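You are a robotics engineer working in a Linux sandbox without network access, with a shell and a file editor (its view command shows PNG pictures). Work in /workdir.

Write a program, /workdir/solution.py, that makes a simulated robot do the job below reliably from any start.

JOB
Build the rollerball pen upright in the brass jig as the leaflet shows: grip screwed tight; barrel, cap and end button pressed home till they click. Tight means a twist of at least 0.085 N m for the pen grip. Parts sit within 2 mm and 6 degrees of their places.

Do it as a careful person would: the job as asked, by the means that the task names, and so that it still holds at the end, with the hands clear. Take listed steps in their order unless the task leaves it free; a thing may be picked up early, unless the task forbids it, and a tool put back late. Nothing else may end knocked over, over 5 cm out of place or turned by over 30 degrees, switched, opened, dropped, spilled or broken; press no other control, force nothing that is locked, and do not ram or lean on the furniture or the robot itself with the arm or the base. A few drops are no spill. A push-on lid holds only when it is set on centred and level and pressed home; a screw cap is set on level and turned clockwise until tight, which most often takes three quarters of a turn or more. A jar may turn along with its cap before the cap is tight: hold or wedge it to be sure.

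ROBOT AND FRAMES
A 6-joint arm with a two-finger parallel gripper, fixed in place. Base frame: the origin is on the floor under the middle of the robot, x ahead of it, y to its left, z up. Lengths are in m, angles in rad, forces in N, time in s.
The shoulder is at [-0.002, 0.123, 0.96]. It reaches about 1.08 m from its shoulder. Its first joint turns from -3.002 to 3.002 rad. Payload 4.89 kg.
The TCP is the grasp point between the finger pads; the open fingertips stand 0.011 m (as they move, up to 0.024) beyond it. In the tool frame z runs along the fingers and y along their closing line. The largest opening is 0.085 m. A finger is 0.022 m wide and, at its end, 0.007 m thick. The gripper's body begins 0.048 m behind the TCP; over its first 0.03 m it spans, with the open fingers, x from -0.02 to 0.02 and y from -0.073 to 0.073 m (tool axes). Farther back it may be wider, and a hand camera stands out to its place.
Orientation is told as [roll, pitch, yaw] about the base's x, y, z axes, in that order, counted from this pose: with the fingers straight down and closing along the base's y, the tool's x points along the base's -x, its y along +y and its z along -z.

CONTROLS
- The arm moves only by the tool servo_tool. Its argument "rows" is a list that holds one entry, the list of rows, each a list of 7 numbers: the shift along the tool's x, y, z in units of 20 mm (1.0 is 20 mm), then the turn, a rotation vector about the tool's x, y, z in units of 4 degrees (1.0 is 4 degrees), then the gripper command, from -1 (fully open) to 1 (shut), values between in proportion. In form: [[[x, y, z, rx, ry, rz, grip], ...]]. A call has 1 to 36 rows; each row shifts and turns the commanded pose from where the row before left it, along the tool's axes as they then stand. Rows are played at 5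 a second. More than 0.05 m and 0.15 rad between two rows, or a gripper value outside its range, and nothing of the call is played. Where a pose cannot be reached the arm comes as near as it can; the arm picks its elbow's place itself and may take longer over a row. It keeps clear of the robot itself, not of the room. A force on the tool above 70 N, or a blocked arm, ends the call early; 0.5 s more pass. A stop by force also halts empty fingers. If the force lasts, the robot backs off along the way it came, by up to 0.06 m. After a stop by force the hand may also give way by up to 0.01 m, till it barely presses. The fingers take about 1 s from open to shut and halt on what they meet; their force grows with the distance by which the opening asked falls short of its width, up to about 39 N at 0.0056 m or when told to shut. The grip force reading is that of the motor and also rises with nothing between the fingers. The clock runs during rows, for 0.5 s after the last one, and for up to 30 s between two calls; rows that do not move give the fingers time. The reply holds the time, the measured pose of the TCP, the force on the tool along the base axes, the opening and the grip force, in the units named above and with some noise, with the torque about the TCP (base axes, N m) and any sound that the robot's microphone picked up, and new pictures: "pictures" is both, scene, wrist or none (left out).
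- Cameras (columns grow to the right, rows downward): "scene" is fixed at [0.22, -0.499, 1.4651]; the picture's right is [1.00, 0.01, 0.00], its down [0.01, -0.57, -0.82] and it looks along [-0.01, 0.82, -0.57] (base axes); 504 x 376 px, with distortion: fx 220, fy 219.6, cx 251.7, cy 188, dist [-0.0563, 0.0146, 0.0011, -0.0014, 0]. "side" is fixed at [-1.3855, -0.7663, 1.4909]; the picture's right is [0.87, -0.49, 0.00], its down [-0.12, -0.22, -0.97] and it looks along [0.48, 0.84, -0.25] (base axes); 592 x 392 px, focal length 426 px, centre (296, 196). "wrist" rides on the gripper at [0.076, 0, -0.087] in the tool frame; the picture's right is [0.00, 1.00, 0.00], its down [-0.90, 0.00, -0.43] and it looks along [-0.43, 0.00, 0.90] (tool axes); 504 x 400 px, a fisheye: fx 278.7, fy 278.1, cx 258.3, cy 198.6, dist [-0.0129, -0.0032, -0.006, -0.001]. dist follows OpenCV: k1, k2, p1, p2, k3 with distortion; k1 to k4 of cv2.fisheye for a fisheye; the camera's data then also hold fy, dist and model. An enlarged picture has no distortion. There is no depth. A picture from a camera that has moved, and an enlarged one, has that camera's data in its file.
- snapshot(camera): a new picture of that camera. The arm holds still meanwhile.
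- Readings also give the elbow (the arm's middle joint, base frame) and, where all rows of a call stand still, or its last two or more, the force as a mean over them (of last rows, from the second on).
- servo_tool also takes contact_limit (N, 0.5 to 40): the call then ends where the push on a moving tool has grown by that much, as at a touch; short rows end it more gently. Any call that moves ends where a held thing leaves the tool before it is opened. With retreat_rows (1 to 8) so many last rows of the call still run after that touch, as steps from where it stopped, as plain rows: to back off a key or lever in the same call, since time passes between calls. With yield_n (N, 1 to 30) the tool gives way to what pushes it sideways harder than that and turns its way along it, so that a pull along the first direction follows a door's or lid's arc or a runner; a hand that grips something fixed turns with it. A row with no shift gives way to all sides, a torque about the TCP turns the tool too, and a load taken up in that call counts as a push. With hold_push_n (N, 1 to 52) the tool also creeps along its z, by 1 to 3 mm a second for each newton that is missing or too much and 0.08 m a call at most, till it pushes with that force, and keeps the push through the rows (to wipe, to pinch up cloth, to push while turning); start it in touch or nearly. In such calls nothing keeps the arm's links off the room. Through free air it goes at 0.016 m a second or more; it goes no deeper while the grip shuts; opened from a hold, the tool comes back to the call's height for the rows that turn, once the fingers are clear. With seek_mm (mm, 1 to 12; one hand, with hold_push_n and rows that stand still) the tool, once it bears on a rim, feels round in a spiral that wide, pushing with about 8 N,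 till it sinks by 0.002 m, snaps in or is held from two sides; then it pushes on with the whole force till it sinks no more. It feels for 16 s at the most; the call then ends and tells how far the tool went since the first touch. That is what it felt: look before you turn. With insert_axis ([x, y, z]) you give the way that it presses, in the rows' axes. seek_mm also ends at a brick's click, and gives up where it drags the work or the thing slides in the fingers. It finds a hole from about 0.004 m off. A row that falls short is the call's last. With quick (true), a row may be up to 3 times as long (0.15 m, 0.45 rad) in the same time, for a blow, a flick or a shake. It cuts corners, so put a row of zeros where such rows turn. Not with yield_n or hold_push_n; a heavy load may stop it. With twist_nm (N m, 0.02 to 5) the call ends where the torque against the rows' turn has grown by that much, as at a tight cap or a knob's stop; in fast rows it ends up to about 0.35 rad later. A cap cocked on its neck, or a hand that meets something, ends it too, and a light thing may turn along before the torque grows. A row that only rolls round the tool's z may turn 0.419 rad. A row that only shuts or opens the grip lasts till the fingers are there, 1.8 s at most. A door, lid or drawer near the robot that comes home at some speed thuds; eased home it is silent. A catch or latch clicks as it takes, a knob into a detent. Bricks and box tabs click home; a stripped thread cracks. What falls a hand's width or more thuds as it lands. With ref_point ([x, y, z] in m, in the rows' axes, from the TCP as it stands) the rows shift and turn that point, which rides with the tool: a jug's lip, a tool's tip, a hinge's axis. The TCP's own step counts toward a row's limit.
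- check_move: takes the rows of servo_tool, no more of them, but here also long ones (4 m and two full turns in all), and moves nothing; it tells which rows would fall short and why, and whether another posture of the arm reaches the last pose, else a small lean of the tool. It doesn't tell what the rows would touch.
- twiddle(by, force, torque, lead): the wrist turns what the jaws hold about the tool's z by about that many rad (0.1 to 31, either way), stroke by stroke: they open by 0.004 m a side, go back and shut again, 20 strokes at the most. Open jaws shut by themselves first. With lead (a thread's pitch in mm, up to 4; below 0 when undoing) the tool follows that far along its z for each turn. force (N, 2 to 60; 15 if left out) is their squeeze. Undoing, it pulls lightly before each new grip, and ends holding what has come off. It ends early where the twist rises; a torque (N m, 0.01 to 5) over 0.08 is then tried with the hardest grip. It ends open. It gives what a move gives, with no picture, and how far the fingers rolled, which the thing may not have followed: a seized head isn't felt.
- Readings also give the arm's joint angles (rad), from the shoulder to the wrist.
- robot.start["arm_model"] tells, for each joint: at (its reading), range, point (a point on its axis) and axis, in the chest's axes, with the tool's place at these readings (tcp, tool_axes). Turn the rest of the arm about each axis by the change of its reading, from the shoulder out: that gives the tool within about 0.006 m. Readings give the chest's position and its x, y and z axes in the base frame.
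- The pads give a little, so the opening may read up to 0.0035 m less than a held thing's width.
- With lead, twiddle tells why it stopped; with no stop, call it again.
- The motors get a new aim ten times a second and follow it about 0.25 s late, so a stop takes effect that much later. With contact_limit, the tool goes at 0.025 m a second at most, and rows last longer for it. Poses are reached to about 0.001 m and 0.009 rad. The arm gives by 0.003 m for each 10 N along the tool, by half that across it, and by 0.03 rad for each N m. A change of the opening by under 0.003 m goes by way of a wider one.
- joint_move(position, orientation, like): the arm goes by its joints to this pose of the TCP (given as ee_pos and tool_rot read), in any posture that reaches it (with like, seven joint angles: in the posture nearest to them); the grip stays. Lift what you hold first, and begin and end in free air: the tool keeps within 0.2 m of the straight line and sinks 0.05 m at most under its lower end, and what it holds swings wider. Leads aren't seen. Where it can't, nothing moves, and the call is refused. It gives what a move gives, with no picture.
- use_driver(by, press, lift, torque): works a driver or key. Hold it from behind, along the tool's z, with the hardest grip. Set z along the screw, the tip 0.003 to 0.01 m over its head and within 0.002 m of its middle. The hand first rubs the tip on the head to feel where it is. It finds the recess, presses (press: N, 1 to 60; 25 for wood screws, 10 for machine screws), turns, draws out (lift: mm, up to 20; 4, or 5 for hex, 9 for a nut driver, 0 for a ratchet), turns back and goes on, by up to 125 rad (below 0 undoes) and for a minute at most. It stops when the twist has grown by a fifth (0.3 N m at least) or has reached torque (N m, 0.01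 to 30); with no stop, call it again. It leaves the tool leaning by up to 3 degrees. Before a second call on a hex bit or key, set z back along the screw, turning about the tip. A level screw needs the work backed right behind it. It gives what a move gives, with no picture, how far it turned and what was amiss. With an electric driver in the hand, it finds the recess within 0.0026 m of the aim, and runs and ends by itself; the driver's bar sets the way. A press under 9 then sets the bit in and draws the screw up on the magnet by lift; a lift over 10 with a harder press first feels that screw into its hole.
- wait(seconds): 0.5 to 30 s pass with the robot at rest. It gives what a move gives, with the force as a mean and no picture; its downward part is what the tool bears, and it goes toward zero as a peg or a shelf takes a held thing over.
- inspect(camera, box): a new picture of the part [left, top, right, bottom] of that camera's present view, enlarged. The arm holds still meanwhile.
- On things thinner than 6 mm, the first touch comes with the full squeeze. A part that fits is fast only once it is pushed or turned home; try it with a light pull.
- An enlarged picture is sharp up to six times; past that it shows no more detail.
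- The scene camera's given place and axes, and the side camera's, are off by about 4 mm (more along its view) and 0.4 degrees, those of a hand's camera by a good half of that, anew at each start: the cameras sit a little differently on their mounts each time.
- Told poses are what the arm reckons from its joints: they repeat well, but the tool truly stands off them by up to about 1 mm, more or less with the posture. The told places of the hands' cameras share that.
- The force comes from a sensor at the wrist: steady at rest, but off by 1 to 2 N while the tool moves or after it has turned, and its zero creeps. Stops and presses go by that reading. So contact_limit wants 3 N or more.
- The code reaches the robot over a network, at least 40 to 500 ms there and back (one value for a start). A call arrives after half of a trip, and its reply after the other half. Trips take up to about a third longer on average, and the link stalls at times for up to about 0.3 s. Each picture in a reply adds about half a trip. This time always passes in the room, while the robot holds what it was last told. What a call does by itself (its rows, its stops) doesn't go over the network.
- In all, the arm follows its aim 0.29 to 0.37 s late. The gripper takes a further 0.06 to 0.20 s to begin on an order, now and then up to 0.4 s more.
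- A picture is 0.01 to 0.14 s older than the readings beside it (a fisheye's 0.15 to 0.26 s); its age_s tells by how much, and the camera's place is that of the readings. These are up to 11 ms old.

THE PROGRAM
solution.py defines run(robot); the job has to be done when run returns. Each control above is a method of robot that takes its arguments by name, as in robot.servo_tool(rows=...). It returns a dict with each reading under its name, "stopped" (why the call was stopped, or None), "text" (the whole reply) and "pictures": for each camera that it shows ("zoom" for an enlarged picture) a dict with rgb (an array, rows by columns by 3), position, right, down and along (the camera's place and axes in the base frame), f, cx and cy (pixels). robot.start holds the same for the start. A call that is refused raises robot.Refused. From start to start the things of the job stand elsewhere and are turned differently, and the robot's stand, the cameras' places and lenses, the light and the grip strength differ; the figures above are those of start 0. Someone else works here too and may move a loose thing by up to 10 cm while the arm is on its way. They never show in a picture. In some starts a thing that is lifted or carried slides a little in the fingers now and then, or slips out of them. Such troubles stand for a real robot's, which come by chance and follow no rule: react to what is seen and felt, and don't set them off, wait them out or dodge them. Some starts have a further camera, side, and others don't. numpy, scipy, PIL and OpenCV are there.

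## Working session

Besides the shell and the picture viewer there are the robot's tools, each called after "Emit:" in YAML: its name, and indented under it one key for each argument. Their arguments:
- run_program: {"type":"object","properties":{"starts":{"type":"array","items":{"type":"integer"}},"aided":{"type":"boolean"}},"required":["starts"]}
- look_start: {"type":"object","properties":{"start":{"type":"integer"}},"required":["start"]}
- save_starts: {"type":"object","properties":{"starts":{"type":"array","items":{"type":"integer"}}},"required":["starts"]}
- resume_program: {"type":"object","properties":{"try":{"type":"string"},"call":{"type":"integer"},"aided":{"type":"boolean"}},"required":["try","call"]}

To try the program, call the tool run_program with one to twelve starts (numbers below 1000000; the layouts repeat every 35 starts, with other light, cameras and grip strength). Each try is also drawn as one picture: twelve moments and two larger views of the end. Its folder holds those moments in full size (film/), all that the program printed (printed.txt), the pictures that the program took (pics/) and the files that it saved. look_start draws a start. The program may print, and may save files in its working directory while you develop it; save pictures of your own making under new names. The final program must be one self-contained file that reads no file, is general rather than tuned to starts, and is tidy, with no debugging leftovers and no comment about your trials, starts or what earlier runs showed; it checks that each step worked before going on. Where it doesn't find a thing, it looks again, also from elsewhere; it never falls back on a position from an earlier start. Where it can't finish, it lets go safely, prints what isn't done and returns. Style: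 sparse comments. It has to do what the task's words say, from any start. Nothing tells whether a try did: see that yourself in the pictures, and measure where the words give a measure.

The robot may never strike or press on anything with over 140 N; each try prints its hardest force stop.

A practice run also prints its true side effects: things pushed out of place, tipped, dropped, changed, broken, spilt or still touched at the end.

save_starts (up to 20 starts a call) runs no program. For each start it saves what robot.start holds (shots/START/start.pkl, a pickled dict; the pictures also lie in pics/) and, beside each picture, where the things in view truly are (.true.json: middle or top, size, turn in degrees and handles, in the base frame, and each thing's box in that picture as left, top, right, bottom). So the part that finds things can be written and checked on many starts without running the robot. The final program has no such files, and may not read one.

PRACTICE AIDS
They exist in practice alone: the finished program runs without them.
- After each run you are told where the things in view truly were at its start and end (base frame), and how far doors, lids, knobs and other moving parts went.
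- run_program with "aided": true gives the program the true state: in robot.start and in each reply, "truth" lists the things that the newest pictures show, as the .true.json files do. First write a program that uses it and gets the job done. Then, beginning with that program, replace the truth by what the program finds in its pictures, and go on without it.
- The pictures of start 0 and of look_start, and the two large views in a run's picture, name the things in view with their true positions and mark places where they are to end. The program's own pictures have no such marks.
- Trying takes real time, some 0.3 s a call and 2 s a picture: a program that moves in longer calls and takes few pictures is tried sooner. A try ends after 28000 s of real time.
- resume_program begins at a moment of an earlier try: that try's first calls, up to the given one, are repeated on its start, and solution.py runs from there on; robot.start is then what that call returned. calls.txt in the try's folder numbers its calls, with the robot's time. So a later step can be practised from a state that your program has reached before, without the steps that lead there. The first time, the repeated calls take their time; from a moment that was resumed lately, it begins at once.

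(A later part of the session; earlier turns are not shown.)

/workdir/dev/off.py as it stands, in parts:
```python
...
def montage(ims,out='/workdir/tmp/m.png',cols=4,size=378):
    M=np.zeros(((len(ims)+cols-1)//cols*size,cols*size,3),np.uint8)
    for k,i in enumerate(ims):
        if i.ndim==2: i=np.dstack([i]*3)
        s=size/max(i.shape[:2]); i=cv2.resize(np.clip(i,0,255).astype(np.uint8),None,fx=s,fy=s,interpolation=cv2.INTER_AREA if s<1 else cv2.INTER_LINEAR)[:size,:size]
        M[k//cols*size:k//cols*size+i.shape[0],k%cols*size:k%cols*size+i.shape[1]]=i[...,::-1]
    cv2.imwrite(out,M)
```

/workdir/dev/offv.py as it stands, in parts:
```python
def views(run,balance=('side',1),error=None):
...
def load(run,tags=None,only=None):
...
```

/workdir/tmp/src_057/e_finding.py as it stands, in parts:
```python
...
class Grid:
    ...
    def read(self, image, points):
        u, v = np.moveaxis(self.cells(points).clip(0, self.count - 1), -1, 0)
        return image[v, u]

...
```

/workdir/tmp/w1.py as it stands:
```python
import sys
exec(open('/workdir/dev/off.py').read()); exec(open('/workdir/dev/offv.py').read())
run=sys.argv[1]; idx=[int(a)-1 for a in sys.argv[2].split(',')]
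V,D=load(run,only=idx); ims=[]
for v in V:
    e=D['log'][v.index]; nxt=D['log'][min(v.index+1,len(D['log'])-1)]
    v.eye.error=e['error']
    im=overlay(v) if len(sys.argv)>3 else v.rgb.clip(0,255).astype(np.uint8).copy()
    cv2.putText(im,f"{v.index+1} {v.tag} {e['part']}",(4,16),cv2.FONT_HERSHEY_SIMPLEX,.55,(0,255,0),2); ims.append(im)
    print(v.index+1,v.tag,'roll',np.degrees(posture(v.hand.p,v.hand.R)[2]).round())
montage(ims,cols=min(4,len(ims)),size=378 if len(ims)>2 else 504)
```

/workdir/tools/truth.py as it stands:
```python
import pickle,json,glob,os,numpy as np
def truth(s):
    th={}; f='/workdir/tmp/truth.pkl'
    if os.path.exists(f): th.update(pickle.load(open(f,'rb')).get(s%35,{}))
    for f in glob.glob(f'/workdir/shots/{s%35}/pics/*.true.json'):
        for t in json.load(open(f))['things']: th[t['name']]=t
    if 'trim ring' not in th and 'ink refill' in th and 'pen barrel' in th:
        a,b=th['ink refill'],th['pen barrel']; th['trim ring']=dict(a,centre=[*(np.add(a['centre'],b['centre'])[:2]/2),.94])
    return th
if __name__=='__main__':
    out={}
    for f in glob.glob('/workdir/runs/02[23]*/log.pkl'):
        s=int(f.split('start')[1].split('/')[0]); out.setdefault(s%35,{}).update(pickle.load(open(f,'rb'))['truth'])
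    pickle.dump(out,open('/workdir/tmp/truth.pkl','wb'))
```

Emit:
run_program:
  starts: [317,319,320,321,323,324,325,326]

```text
start 317: the program ran to its end; ended at 812 s after 312 calls; force stops 0; side effects: none; picture: runs/058_start317/film.png
truly, at the start (base frame, m): ink refill middle [0.798, 0.45, 0.967], turned -144.0 degrees; pocket clip middle [0.683, 0.231, 0.914], turned 63.0 degrees; pen barrel middle [0.894, 0.521, 0.955], turned -144.0 degrees; pen grip middle [0.722, 0.24, 0.915], turned 36.0 degrees; pen cap middle [0.602, 0.258, 0.928], turned 1.0 degrees; peg board middle [0.624, 0.159, 0.934], turned -140.0 degrees
truly, at the end (base frame, m): ink refill middle [0.767, 0.286, 0.977], turned -153.0 degrees; trim ring middle [0.767, 0.286, 1.002], turned -151.0 degrees; pocket clip middle [0.767, 0.285, 1.035], turned -136.0 degrees; pen barrel middle [0.767, 0.286, 0.961], turned -137.0 degrees; pen cap middle [0.767, 0.286, 1.033], turned -4.0 degrees; end button middle [0.767, 0.285, 1.061], turned -30.0 degrees; peg board middle [0.624, 0.159, 0.934], turned -140.0 degrees; leaflet middle [0.906, 0.139, 1.033], turned -133.0 degrees; pen parts block middle [0.846, 0.486, 0.922], turned -144.0 degrees; top drawer middle [0.76, 0.3, 0.779], slid to 0.0 (shut 0.0, open 0.475)
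truly, parts that move: top drawer slides from 0 (shut) to 475 (open) mm: 0 at the start, 0 to 0 on the way, 0 at the end; second drawer slides from 0 (shut) to 475 (open) mm: 0 at the start, 0 to 0 on the way, 0 at the end; third drawer slides from 0 (shut) to 475 (open) mm: 0 at the start, 0 to 0 on the way, 0 at the end

start 319: the program ran to its end; ended at 1040 s after 455 calls; force stops 0; side effects: none; picture: runs/058_start319/film.png
truly, at the start (base frame, m): ink refill middle [0.745, 0.382, 0.967], turned -130.0 degrees; trim ring middle [0.784, 0.427, 0.94], turned -130.0 degrees; pocket clip middle [0.573, 0.173, 0.926], turned -151.0 degrees; pen barrel middle [0.823, 0.473, 0.955], turned -130.0 degrees; pen grip middle [0.549, 0.318, 0.915], turned -12.0 degrees; pen cap middle [0.693, 0.253, 0.928], turned 41.0 degrees; end button middle [0.566, 0.364, 0.907], turned 169.0 degrees; peg board middle [0.492, 0.153, 0.934], turned -138.0 degrees; leaflet middle [0.776, 0.116, 1.033], turned -136.0 degrees
truly, at the end (base frame, m): trim ring middle [0.625, 0.287, 1.002], turned -114.0 degrees; pocket clip middle [0.625, 0.286, 1.035], turned -134.0 degrees; pen barrel middle [0.626, 0.287, 0.961], turned -139.0 degrees; pen cap middle [0.626, 0.287, 1.033], turned 47.0 degrees; end button middle [0.626, 0.287, 1.061], turned 150.0 degrees; peg board middle [0.492, 0.153, 0.934], turned -138.0 degrees; leaflet middle [0.776, 0.116, 1.033], turned -136.0 degrees; pen parts block middle [0.784, 0.427, 0.922], turned -130.0 degrees; top drawer middle [0.619, 0.301, 0.779], slid to 0.0 (shut 0.0, open 0.475)
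truly, parts that move: top drawer slides from 0 (shut) to 475 (open) mm: 0 at the start, 0 to 0 on the way, 0 at the end; second drawer slides from 0 (shut) to 475 (open) mm: 0 at the start, 0 to 0 on the way, 0 at the end; third drawer slides from 0 (shut) to 475 (open) mm: 0 at the start, 0 to 0 on the way, 0 at the end
clip: the clip does not go in
clip: a move ended early (stopped in row 13: the held thing left the tool; the commanded pose is now the measured one)

start 320: the program ran to its end; ended at 855 s after 352 calls; force stops 0; side effects: none; picture: runs/058_start320/film.png
truly, at the start (base frame, m): ink refill middle [0.661, 0.268, 0.967], turned -159.0 degrees; trim ring middle [0.718, 0.29, 0.94], turned -159.0 degrees; pocket clip middle [0.508, 0.108, 0.925], turned 67.0 degrees; pen barrel middle [0.774, 0.311, 0.955], turned -159.0 degrees; pen grip middle [0.716, 0.145, 0.915], turned 174.0 degrees; pen cap middle [0.51, 0.239, 0.928], turned -135.0 degrees; end button middle [0.556, 0.17, 0.907], turned 8.0 degrees; leaflet middle [0.751, 0.002, 1.033], turned -135.0 degrees; peg board middle [0.536, 0.077, 0.934], turned -152.0 degrees
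truly, at the end (base frame, m): ink refill middle [0.661, 0.181, 0.977], turned -179.0 degrees; trim ring middle [0.661, 0.181, 1.002], turned -171.0 degrees; pocket clip middle [0.66, 0.18, 1.035], turned -134.0 degrees; pen barrel middle [0.661, 0.181, 0.961], turned 160.0 degrees; pen cap middle [0.661, 0.181, 1.033], turned -142.0 degrees; end button middle [0.661, 0.181, 1.061], turned 74.0 degrees; peg board middle [0.536, 0.077, 0.934], turned -152.0 degrees; leaflet middle [0.751, 0.002, 1.033], turned -135.0 degrees; pen parts block middle [0.718, 0.289, 0.922], turned -159.0 degrees; top drawer middle [0.654, 0.195, 0.779], slid to 0.0 (shut 0.0, open 0.475)
truly, parts that move: top drawer slides from 0 (shut) to 475 (open) mm: 0 at the start, 0 to 0 on the way, 0 at the end; second drawer slides from 0 (shut) to 475 (open) mm: 0 at the start, 0 to 0 on the way, 0 at the end; third drawer slides from 0 (shut) to 475 (open) mm: 0 at the start, 0 to 0 on the way, 0 at the end
clip: a move ended early (stopped in row 6: the held thing left the tool; the commanded pose is now the measured one)

start 321: the program ran to its end; ended at 876 s after 340 calls; force stops 0; side effects: none; picture: runs/058_start321/film.png
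truly, at the start (base frame, m): ink refill middle [0.84, 0.303, 0.967], turned -140.0 degrees; pocket clip middle [0.616, 0.057, 0.925], turned 0.0 degrees; pen barrel middle [0.932, 0.38, 0.955], turned -140.0 degrees; pen grip middle [0.604, 0.09, 0.933], turned -21.0 degrees; pen cap middle [0.671, 0.264, 0.928], turned 142.0 degrees; end button middle [0.46, 0.193, 0.907], turned 169.0 degrees; peg board middle [0.616, 0.063, 0.934], turned -139.0 degrees; leaflet middle [0.862, 0.051, 1.033], turned -135.0 degrees
truly, at the end (base frame, m): trim ring middle [0.695, 0.216, 1.002], turned -146.0 degrees; pocket clip middle [0.694, 0.215, 1.035], turned -136.0 degrees; pen barrel middle [0.696, 0.216, 0.961], turned -136.0 degrees; pen cap middle [0.695, 0.216, 1.033], turned 159.0 degrees; end button middle [0.695, 0.216, 1.061], turned 164.0 degrees; peg board middle [0.616, 0.063, 0.934], turned -139.0 degrees; leaflet middle [0.862, 0.051, 1.033], turned -135.0 degrees; pen parts block middle [0.886, 0.341, 0.922], turned -140.0 degrees; top drawer middle [0.689, 0.23, 0.779], slid to 0.0 (shut 0.0, open 0.475)
truly, parts that move: top drawer slides from 0 (shut) to 475 (open) mm: 0 at the start, 0 to 0 on the way, 0 at the end; second drawer slides from 0 (shut) to 475 (open) mm: 0 at the start, 0 to 0 on the way, 0 at the end

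start 323: the program ran to its end; ended at 786 s after 336 calls; force stops 0; side effects: none; picture: runs/058_start323/film.png
truly, at the start (base frame, m): ink refill middle [0.736, 0.289, 0.967], turned -145.0 degrees; pen barrel middle [0.834, 0.358, 0.955], turned -145.0 degrees; pen grip middle [0.615, 0.16, 0.933], turned -51.0 degrees; pen cap middle [0.855, 0.18, 0.928], turned 125.0 degrees; end button middle [0.702, 0.343, 0.907], turned 171.0 degrees; peg board middle [0.566, 0.162, 0.934], turned -106.0 degrees
truly, at the end (base frame, m): ink refill middle [0.731, 0.18, 0.977], turned -164.0 degrees; trim ring middle [0.731, 0.18, 1.002], turned -164.0 degrees; pocket clip middle [0.73, 0.178, 1.035], turned -134.0 degrees; pen barrel middle [0.732, 0.18, 0.961], turned -138.0 degrees; pen cap middle [0.731, 0.18, 1.033], turned 127.0 degrees; end button middle [0.731, 0.179, 1.061], turned -163.0 degrees; peg board middle [0.566, 0.162, 0.934], turned -106.0 degrees; pen parts block middle [0.785, 0.323, 0.922], turned -145.0 degrees; leaflet middle [0.896, 0.015, 1.033], turned -135.0 degrees; top drawer middle [0.725, 0.194, 0.779], slid to 0.0 (shut 0.0, open 0.475)
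truly, parts that move: top drawer slides from 0 (shut) to 475 (open) mm: 0 at the start, 0 to 0 on the way, 0 at the end; second drawer slides from 0 (shut) to 475 (open) mm: 0 at the start, 0 to 0 on the way, 0 at the end

start 324: the program ran to its end; ended at 854 s after 341 calls; force stops 0; side effects: none; picture: runs/058_start324/film.png
truly, at the start (base frame, m): ink refill middle [0.722, 0.259, 0.967], turned -141.0 degrees; pocket clip middle [0.455, 0.149, 0.925], turned -11.0 degrees; pen barrel middle [0.814, 0.335, 0.955], turned -141.0 degrees; pen grip middle [0.665, 0.394, 0.915], turned 120.0 degrees; pen cap middle [0.657, 0.177, 0.928], turned 133.0 degrees; end button middle [0.513, 0.291, 0.907], turned 110.0 degrees; peg board middle [0.441, 0.157, 0.934], turned -139.0 degrees
truly, at the end (base frame, m): ink refill middle [0.626, 0.215, 0.977], turned -153.0 degrees; trim ring middle [0.626, 0.215, 1.002], turned -159.0 degrees; pocket clip middle [0.625, 0.214, 1.035], turned -134.0 degrees; pen barrel middle [0.626, 0.216, 0.961], turned -139.0 degrees; pen cap middle [0.626, 0.215, 1.033], turned 134.0 degrees; end button middle [0.626, 0.215, 1.061], turned 106.0 degrees; peg board middle [0.441, 0.157, 0.934], turned -139.0 degrees; pen parts block middle [0.769, 0.297, 0.922], turned -141.0 degrees; leaflet middle [0.852, 0.106, 1.033], turned -138.0 degrees; top drawer middle [0.619, 0.23, 0.779], slid to 0.0 (shut 0.0, open 0.475)
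truly, parts that move: top drawer slides from 0 (shut) to 475 (open) mm: 0 at the start, 0 to 0 on the way, 0 at the end; second drawer slides from 0 (shut) to 475 (open) mm: 0 at the start, 0 to 0 on the way, 0 at the end

start 325: the program ran to its end; ended at 4320 s after 1501 calls; force stops 0; side effects: pen button on the floor; picture: runs/058_start325/film.png
truly, at the start (base frame, m): ink refill middle [0.701, 0.425, 0.967], turned -99.0 degrees; trim ring middle [0.711, 0.484, 0.94], turned -99.0 degrees; pocket clip middle [0.582, 0.18, 0.925], turned -3.0 degrees; pen barrel middle [0.72, 0.544, 0.955], turned -99.0 degrees; pen grip middle [0.84, 0.344, 0.915], turned -93.0 degrees; pen cap middle [0.607, 0.23, 0.946], turned -88.0 degrees; end button middle [0.548, 0.34, 0.907], turned 178.0 degrees; peg board middle [0.548, 0.187, 0.934], turned -147.0 degrees
truly, at the end (base frame, m): pocket clip middle [0.695, 0.286, 1.035], turned -136.0 degrees; pen barrel middle [0.696, 0.286, 0.961], turned -139.0 degrees; pen cap middle [0.696, 0.287, 1.033], turned -121.0 degrees; peg board middle [0.548, 0.187, 0.934], turned -147.0 degrees
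truly, parts that move: top drawer slides from 0 (shut) to 475 (open) mm: 0 at the start, 0 to 0 on the way, 0 at the end; second drawer slides from 0 (shut) to 475 (open) mm: 0 at the start, 0 to 0 on the way, 0 at the end
end button: the end button is neither on the pen nor anywhere else
end button: not found: end button
end button: not found: end button
end button: not found: end button
end button: not found: end button
end button: not found: end button
end button: not found: end button
Stopped: call cap. Not done: end button
rows).tolist()], **options))
                        ~~~~~~~~~~~~~~~~~~~~~^^^^^^^^^^^^^^^^^^^^^^^^^^^^^^^^^^^^^^^^^^^
  File "solution.py", line 2024, in call
    if NOW['calls'] > 1500: raise RuntimeError('call cap')
                            ^^^^^^^^^^^^^^^^^^^^^^^^^^^^^^
RuntimeError: call cap

start 326: the program ran to its end; ended at 1102 s after 430 calls; force stops 0; side effects: none; picture: runs/058_start326/film.png
truly, at the start (base frame, m): ink refill middle [0.689, 0.414, 0.967], turned -149.0 degrees; trim ring middle [0.741, 0.444, 0.94], turned -149.0 degrees; pocket clip middle [0.47, 0.195, 0.926], turned 109.0 degrees; pen barrel middle [0.792, 0.475, 0.955], turned -149.0 degrees; pen grip middle [0.385, 0.167, 0.933], turned 94.0 degrees; pen cap middle [0.412, 0.222, 0.946], turned 122.0 degrees; end button middle [0.609, 0.043, 0.907], turned -13.0 degrees; peg board middle [0.447, 0.211, 0.934], turned -135.0 degrees
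truly, at the end (base frame, m): trim ring middle [0.662, 0.251, 1.002], turned -148.0 degrees; pocket clip middle [0.66, 0.251, 1.035], turned -137.0 degrees; pen barrel middle [0.661, 0.251, 0.961], turned -139.0 degrees; pen cap middle [0.661, 0.251, 1.033], turned 111.0 degrees; end button middle [0.662, 0.251, 1.061], turned 9.0 degrees; peg board middle [0.447, 0.211, 0.934], turned -135.0 degrees; leaflet middle [0.841, 0.216, 1.033], turned -130.0 degrees; pen parts block middle [0.741, 0.444, 0.922], turned -149.0 degrees; top drawer middle [0.654, 0.265, 0.779], slid to 0.0 (shut 0.0, open 0.475)
truly, parts that move: top drawer slides from 0 (shut) to 475 (open) mm: 0 at the start, 0 to 0 on the way, 0 at the end; second drawer slides from 0 (shut) to 475 (open) mm: 0 at the start, 0 to 0 on the way, 0 at the end
barrel: a move ended early (stopped in row 6: the held thing left the tool; the commanded pose is now the measured one)
```

```bash
cd /workdir; python3 tools/rep.py 058 2>&1 | cut -c1-150 | grep -v "put_down" | head -70
```

```text
## 058_start317 (L2) ok [312 812s v84] end cpu 71 blocks {'grip': 1} turns 1
## 058_start319 (L4) ok [455 1040s v108] end cpu 87 blocks {'grip': 1, 'clip': 9} turns 0
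    120 265s v47 refill: fit fit_grasp q 0.44 moved [ -0. -0.1 -21.6] turn [ 0.6 0.1 -0. ]
    264 642s v73 clip: fit fit_grasp q 0.64 moved [ 2.6 -1.3 -0.2] turn [-0.5 0.5 23.4]
    288 683s v75 clip: push_home RAISED short
    303 710s v77 clip: push_home RAISED short
    317 736s v79 clip: push_home RAISED short
    339 791s v82 clip: * servo_tool stopped in row 13: the held thing left the tool; the commanded pose is now the measured one [-1.0, -0.5, 0.2]
    ... 3 more
## 058_start320 (L5) ok [352 855s v89] end cpu 70 blocks {'ring': 1, 'grip': 3, 'clip': 1} turns 1
    164 368s v56 grip: fit approach q 0.15 moved [-0.1 0.1 -0. ] turn [ 0.2 -0.1 -0. ]
    251 640s v69 clip: * servo_tool stopped in row 6: the held thing left the tool; the commanded pose is now the measured one [-0.4, 0.3, -0.8]
    251 640s v69 clip: MOVE RAISED a move ended early (stopped in row 6: the held thing left th goal [520.1 94.1 978.9] lean 18 roll -82 easy True mis
## 058_start321 (L6) ok [340 876s v86] end cpu 67 blocks {'grip': 1} turns 1
## 058_start323 (L8) ok [336 786s v86] end cpu 71 blocks {'grip': 1, 'clip': 1} turns 1
    122 265s v47 refill: fit fit_grasp q 0.48 moved [ 1.6 -0.9 -6.9] turn [ 0.3 -1.1 0. ]
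## 058_start324 (L9) ok [341 854s v88] end cpu 73 blocks {'grip': 1, 'clip': 2} turns 0
## 058_start325 (L10) FAIL [1501 4320s v640] end cpu 263 blocks {'grip': 1, 'clip': 3} turns 1
    308 898s v81 button: fit fit_grasp q 0.1 moved [0.6 0.1 0.1] turn [ 0.1 -0.2 -0. ]
    308 898s v81 button: fit fit_grasp q 0.11 moved [-0.1 -0. 1.9] turn [-0.9 2.3 -0. ]
    308 898s v81 button: fit fit_grasp q 0.1 moved [0.9 0. 1.1] turn [-0.4 1. 0. ]
    334 953s v82 button: * servo_tool heard: thud, thud None [-0.4, -0.2, -0.6]
    335 955s v82 button: * servo_tool heard: thud None [-0.2, -0.1, -0.4]
    339 962s v84 button: fit see_on_pen q 0.0 moved [-0.4 0.1 -1.1] turn [-0. 0.1 -0. ]
    343 975s v86 button: fit see_on_pen q 0.0 moved [-0.1 0.5 -0. ] turn [ 0.1 -0.1 -0. ]
    ... 25 more
## 058_start326 (L11) ok [430 1102s v122] end cpu 100 blocks {'ring': 1, 'grip': 1, 'clip': 2} turns 1
    96 242s v42 barrel: * servo_tool stopped in row 6: the held thing left the tool; the commanded pose is now the measured one [0.3, -0.6, -0.2]
    96 242s v42 barrel: MOVE RAISED a move ended early (stopped in row 6: the held thing left th goal [ 656.9 248.8 1072.6] lean 8 roll -5 easy True m
    103 254s v44 barrel: fit see_on_pen q 0.01 moved [1.7 1.7 6. ] turn [-0. -0.1 -0.7]
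    107 267s v46 barrel: fit see_on_pen q 0.0 moved [1.8 1.5 0.4] turn [ 0.2 0. -1.8]
    271 730s v83 cap: fit fit_grasp q 0.12 moved [-0.5 0.4 -0.1] turn [-0. 0.3 -0. ]
    271 730s v83 cap: fit fit_grasp q 0.18 moved [ 0.3 0.9 -1.7] turn [-1. 0.6 -0. ]
    271 730s v83 cap: fit fit_grasp q 0.19 moved [ 0.3 -0. -0.5] turn [-0.2 0.1 0. ]
    ... 3 more
```

```bash
cd /workdir; sed -n '/== end button/,$p' runs/058_start325/say.txt | head -40 | cut -c1-150; sed -n '/== clip/,/== end/p' runs/058_start319/say.txt | cut -c1-130 | head -75; export OMP_NUM_THREADS=1; python3 tmp/w1.py 058_start325 80,81,82,83 o
```

```text
[296 869s v79] == end button
[296 869s v79]  plan direct 0.61 lean 0 -> 1 open 24.0
[299 878s v80]   fit approach q 0.36 moved [0.5 0.1 0. ] turn [-0.1 -0.   0. ] 
[304 889s v80]  picked w 15.6 miss [-0.   0.4 -0. ]
[308 898s v81]   fit fit_grasp q 0.1 moved [0.6 0.1 0.1] turn [ 0.1 -0.2 -0. ] 
[308 898s v81]   fit fit_grasp q 0.11 moved [-0.1 -0.   1.9] turn [-0.9  2.3 -0. ] 
[308 898s v81]   fit fit_grasp q 0.1 moved [0.9 0.  1.1] turn [-0.4  1.   0. ] 
[309 898s v82]   pen off [-0.2  0. ]
[314 910s v82]    descend 21.8 3.5 free foot [ -0.6   0.2 165.4] F [0.3, 0.1, 0.6]
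[318 920s v82]     descend 9.2 4.8 met foot [  0.1  -0.4 159.1] F [0.0, 0.3, 1.3]
[321 926s v82]     descend 5.3 4.8 met foot [ -0.2  -0.  159.2] F [0.0, -0.2, 0.9]
[326 936s v82]     descend 5.4 4.8 met foot [ -0.7  -0.9 158.9] F [0.0, 0.2, 1.1]
[331 946s v82]     descend 5.2 4.8 free foot [ -2.3  -0.3 158.8] F [0.0, -0.7, 4.3]
[331 946s v82]  feel_in True
[332 949s v82]     descend 11.1 16 met foot [ -2.2  -0.3 158.9] F [-0.2, 0.0, 1.0]
[334 953s v82]     * servo_tool heard: thud, thud None [-0.4, -0.2, -0.6]
[335 955s v82]     * servo_tool heard: thud None [-0.2, -0.1, -0.4]
[339 962s v84]    fit see_on_pen q 0.0 moved [-0.4  0.1 -1.1] turn [-0.   0.1 -0. ] 
[343 975s v86]    fit see_on_pen q 0.0 moved [-0.1  0.5 -0. ] turn [ 0.1 -0.1 -0. ] 
[343 975s v86]  on pen None yaw 105.1
[348 987s v88]   examine end button [696.5 286.5 898.8] -> []
[352 999s v90]   follow_slab board same
[356 1012s v92]   follow_slab block same
[364 1035s v96]   examine end button [724.  126.5 905.8] -> []
[368 1047s v98]   examine end button [721.  314.  917.8] -> []
[372 1058s v100]   examine end button [668.5 261.5 917.8] -> []
[376 1068s v102]   examine end button [617.5 158.  905.8] -> []
[380 1076s v104]   examine end button [605.5 150.5 905.8] -> []
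[405 1148s v116]    examine end button [430.  114.5 905.8] -> []
[409 1160s v118]    examine end button [359.5 141.5 905.8] -> []
[414 1175s v120]    examine end button [293.5 269.  905.8] -> []
[418 1186s v122]    examine end button [380.5   3.5 905.8] -> []
[418 1186s v122]    examine end button [1138.   722.   905.8] -> []
[442 1250s v134]    examine end button [385.   60.5 905.8] -> []
[442 1250s v134]    examine end button [1138.   720.5  905.8] -> []
[442 1250s v134]    examine end button [1064.5  798.5  905.8] -> []
[447 1268s v136]    examine end button [ 209.5 -131.5  905.8] -> []
[447 1268s v136]    examine end button [1154.5  743.   905.8] -> []
[494 1412s v158]    examine end button [146.5 182.  905.8] -> []
[494 1412s v158]    examine end button [1133.5  725.   905.8] -> []
[234 573s v68] == clip
[234 573s v68]  plan DETOUR 0.02 lean 9 -> -47 open 12.1
[237 582s v69]   fit approach q 0.82 moved [ 0.6 -0.3 -0. ] turn [ 0.   0.  -0.1] 
[239 588s v69]  picked w 3.8 miss [-0.3  0.  -0.5]
[242 599s v69]     descend 34.7 3.5 met foot [-108.1  -44.7   29.6] F [-0.6, 0.5, 1.1]
[245 604s v69]  put_down
[247 607s v69]  empty_hand
[252 618s v71]   examine clip [518.  241.2 928.7] -> ['clip']
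[252 618s v71]   search_everywhere
[252 618s v71]  find_again clip 
[252 618s v71]  plan direct 0.28 lean 45 -> -45 open 25.4
[255 624s v72]   fit approach q 0.77 moved [ 0.6 -1.1  0. ] turn [ 0.1  0.3 -0.1] 
[260 633s v72]  picked w 17.6 miss [ 0.1 -0.2  0. ]
[264 642s v73]   fit fit_grasp q 0.64 moved [ 2.6 -1.3 -0.2] turn [-0.5  0.5 23.4] 
[264 642s v73]   fit fit_grasp q 0.71 moved [ 2.3 -1.2 -1. ] turn [ 3.3  6.6 24. ] 
[264 642s v73]   fit fit_grasp q 0.8 moved [-0. -0. -0.] turn [-0.   0.4  0. ] 
[266 645s v74]   fit fit_grasp q 0.77 moved [-0.  -0.1 -0. ] turn [-0.2  0.1  1.8] 
[266 645s v74]   fit fit_grasp q 0.76 moved [-0.  -0.1 -0.1] turn [-0.5  0.3  1.8] 
[266 645s v74]   fit fit_grasp q 0.77 moved [-0.  0. -0.] turn [ 0.   0.1 -0. ] 
[267 645s v75]   pen off [-0.5  0.5]
[272 658s v75]    descend 54.9 3.5 free foot [ -3.5   0.7 164.7] F [-0.1, 0.2, -0.9]
[274 662s v75]     descend 8.7 3.5 met foot [ -0.6   1.  158.5] F [0.0, 0.1, -0.3]
[277 667s v75]     descend 5.5 3.5 met foot [ -0.6   0.1 158.3] F [-0.3, 0.2, 0.1]
[282 674s v75]     descend 4.9 3.5 met foot [ -0.2   0.6 158.6] F [-0.5, 0.0, 0.5]
[287 682s v75]     descend 5.5 3.5 met foot [ -0.7   0.6 158.1] F [0.0, 0.7, 0.8]
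[287 682s v75]  feel_in True
[288 683s v75]     descend 10.9 4.5 met foot [ -0.9   0.6 158.1] F [0.4, -0.3, 0.3]
[288 683s v75]  push_home RAISED short
[292 689s v76]   fit fit_grasp q 0.76 moved [ 1.6 -1.   0. ] turn [ 0.1  0.2 -2. ] 
[292 689s v76]   fit fit_grasp q 0.77 moved [ 1.8 -1.1  1.3] turn [ 0.7  0.6 -2.4] 
[292 689s v76]   fit fit_grasp q 0.81 moved [ 0.2 -0.1  0.8] turn [ 1.3  1.6 -0.3] 
[293 689s v77]   pen off [-0.3  0.4]
[298 702s v77]    descend 55.5 3.5 free foot [ -3.2   0.2 164.4] F [0.1, -0.1, -0.1]
[302 709s v77]     descend 8.4 3.5 met foot [ -0.3   0.5 157.9] F [0.5, -1.6, -0.3]
[302 709s v77]  feel_in True
[303 710s v77]     descend 10.8 4.5 met foot [ -0.2   0.2 157.5] F [0.1, -0.4, 0.0]
[303 710s v77]  push_home RAISED short
[307 716s v78]   fit fit_grasp q 0.75 moved [-0.  -0.1  0.1] turn [ 0.2 -0.  -0.2] 
[307 716s v78]   fit fit_grasp q 0.8 moved [ 0.2 -0.3  1.6] turn [ 1.8  1.4 -0.6] 
[307 716s v78]   fit fit_grasp q 0.81 moved [ 0.1 -0.   0.3] turn [0.5 1.2 0. ] 
[308 716s v79]   pen off [-0.5  0.8]
[313 729s v79]    descend 55.2 3.5 free foot [ -3.4   0.3 164.7] F [-0.1, -0.6, 0.1]
[316 735s v79]     descend 8.6 3.5 met foot [ -0.3   0.3 157.9] F [-0.5, -0.4, 0.1]
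[316 735s v79]  feel_in True
[317 736s v79]     descend 10.7 4.5 met foot [ -0.4   0.4 157.7] F [-0.2, -0.7, -0.3]
[317 736s v79]  push_home RAISED short
[320 750s v79]      descend 35.4 3.5 free foot [95.7 19.8 32.2] F [0.1, 0.0, 0.0]
[323 754s v79]   put_down
[325 757s v79]  empty_hand
[330 769s v81]   examine clip [721.8 305.7 931.3] -> ['clip']
[330 769s v81]   search_everywhere
[330 769s v81]  find_again clip 
[330 769s v81]  plan DETOUR 0.07 lean 0 -> -54 open 11.4
[333 776s v82]   fit approach q 0.88 moved [-0.3  0.2 -0. ] turn [-0.3  0.1  0. ] 
[338 788s v82]  picked w 3.8 miss [ 0.2  0.1 -0.6]
[339 791s v82]      * servo_tool  stopped in row 13: the held thing left the tool; the commanded pose is now the measured one [-1.
[339 791s v82]   MOVE RAISED a move ended early (stopped in row 13: the held thing left t goal [ 723.3  313.7 1014. ] lean 0 roll 
[339 791s v82]  put_down RAISED Trouble('a move ended early (stopped in row 13: the held thing left the tool; the commanded pose i
[342 795s v82]  empty_hand
[347 807s v84]   examine clip [728.  310.6 899.1] -> []
[351 818s v86]   follow_slab board same
[355 830s v88]   follow_slab block same
[363 849s v92]   examine clip [713.5 297.6 907.8] -> ['clip']
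[363 849s v92]   search_everywhere
[363 849s v92]  find_again clip 
[363 849s v92]  plan DETOUR 0.43 lean 0 -> 0 open 25.4
[367 867s v93]   fit approach q 0.82 moved [ 0.2 -0.  -0. ] turn [-0.1 -0.1 -0. ] 
[372 876s v93]  picked w 16.3 miss [ 0.1 -0.   0. ]
[375 889s v93]     descend 34.6 3.5 met foot [-136.7 -117.2   25.7] F [0.1, 0.1, 0.5]
[378 894s v93]  put_down
[380 896s v93]  empty_hand
[384 905s v95]   examine clip [489.4 168.7 924.8] -> ['clip']
[384 905s v95]   search_everywhere
[384 905s v95]  find_again clip 
[384 905s v95]  plan direct 0.68 lean -54 -> 11 open 25.4
80 approach roll -8.0
81 measure_grasp roll -7.0
82 measure_pen roll -7.0
83 see_on_pen roll -2.0
```

View /workdir/tmp/m.png

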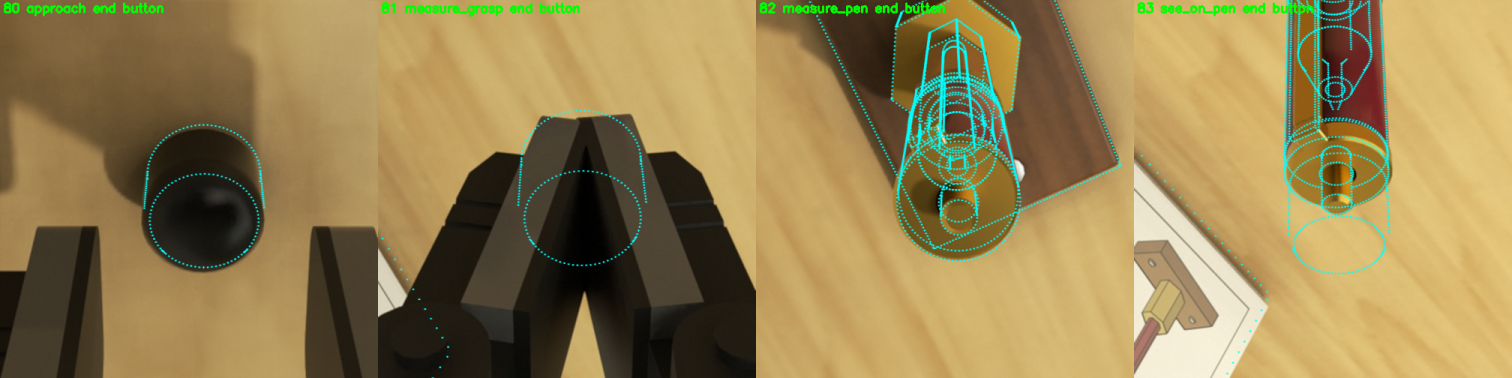

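```bash
cd /workdir; export OMP_NUM_THREADS=1; sed -n '297,337p' runs/058_start325/calls.txt | cut -c1-200; python3 - <<'E'
exec(open('/workdir/dev/off.py').read()); exec(open('/workdir/dev/offv.py').read())
es=[]
with open('/workdir/runs/058_start325/views.pkl','rb') as h:
    while h.peek(1) and len(es)<84: es.append(pickle.load(h))
for i in (79,80,81,82): print(i+1,es[i]['w'],es[i]['p'],es[i]['held'])
g=lambda im:255*(im/255.)**0.45
montage([g(es[80]['pic']['rgb']),g(es[79]['pic']['rgb'])],cols=2,size=504)
E
ls runs/058_start325/pics | sed -n '155,170p'
```

```text
297 874.0 s servo_tool
298 877.6 s servo_tool
299 878.1 s inspect
300 880.1 s servo_tool
301 881.9 s servo_tool
302 883.6 s servo_tool
303 886.9 s servo_tool
304 888.8 s servo_tool
305 891.2 s servo_tool
306 896.0 s servo_tool
307 897.9 s servo_tool
308 898.4 s inspect
309 899.7 s inspect
310 902.6 s servo_tool
311 904.4 s servo_tool
312 906.1 s servo_tool
313 907.8 s servo_tool
314 910.5 s servo_tool
315 912.2 s servo_tool
316 914.0 s servo_tool
317 915.8 s servo_tool
318 919.9 s servo_tool
319 921.4 s servo_tool
320 923.1 s servo_tool
321 926.2 s servo_tool
322 927.7 s servo_tool
323 929.4 s servo_tool
324 931.2 s servo_tool
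325 933.0 s servo_tool
326 936.0 s servo_tool
327 937.5 s servo_tool
328 939.2 s servo_tool
329 941.0 s servo_tool
330 942.6 s servo_tool
331 945.6 s servo_tool
332 949.0 s servo_tool
333 950.8 s servo_tool
334 953.0 s servo_tool
335 954.7 s servo_tool
336 957.3 s servo_tool
337 957.8 s inspect
80 0.0245 [0.55 0.34 0.95] None
81 0.0127 [0.73 0.3  1.1 ] ('end button', array([ 0.  , -0.  ,  0.03]), array([[-0.64, -0.77, -0.01],
       [-0.77,  0.64,  0.  ],
       [ 0.  ,  0.  , -1.  ]]))
82 0.0127 [0.73 0.3  1.1 ] ('end button', array([ 0.  , -0.  ,  0.03]), array([[-0.64, -0.77, -0.01],
       [-0.77,  0.64,  0.  ],
       [ 0.  ,  0.  , -1.  ]]))
83 0.0235 [0.65 0.27 1.15] None
1076_zoom.json
1076_zoom.png
1078_zoom.json
1078_zoom.png
1080_zoom.json
1080_zoom.png
1082_zoom.json
1082_zoom.png
1084_zoom.json
1084_zoom.png
1086_zoom.json
1086_zoom.png
1088_zoom.json
1088_zoom.png
1090_zoom.json
1090_zoom.png
```

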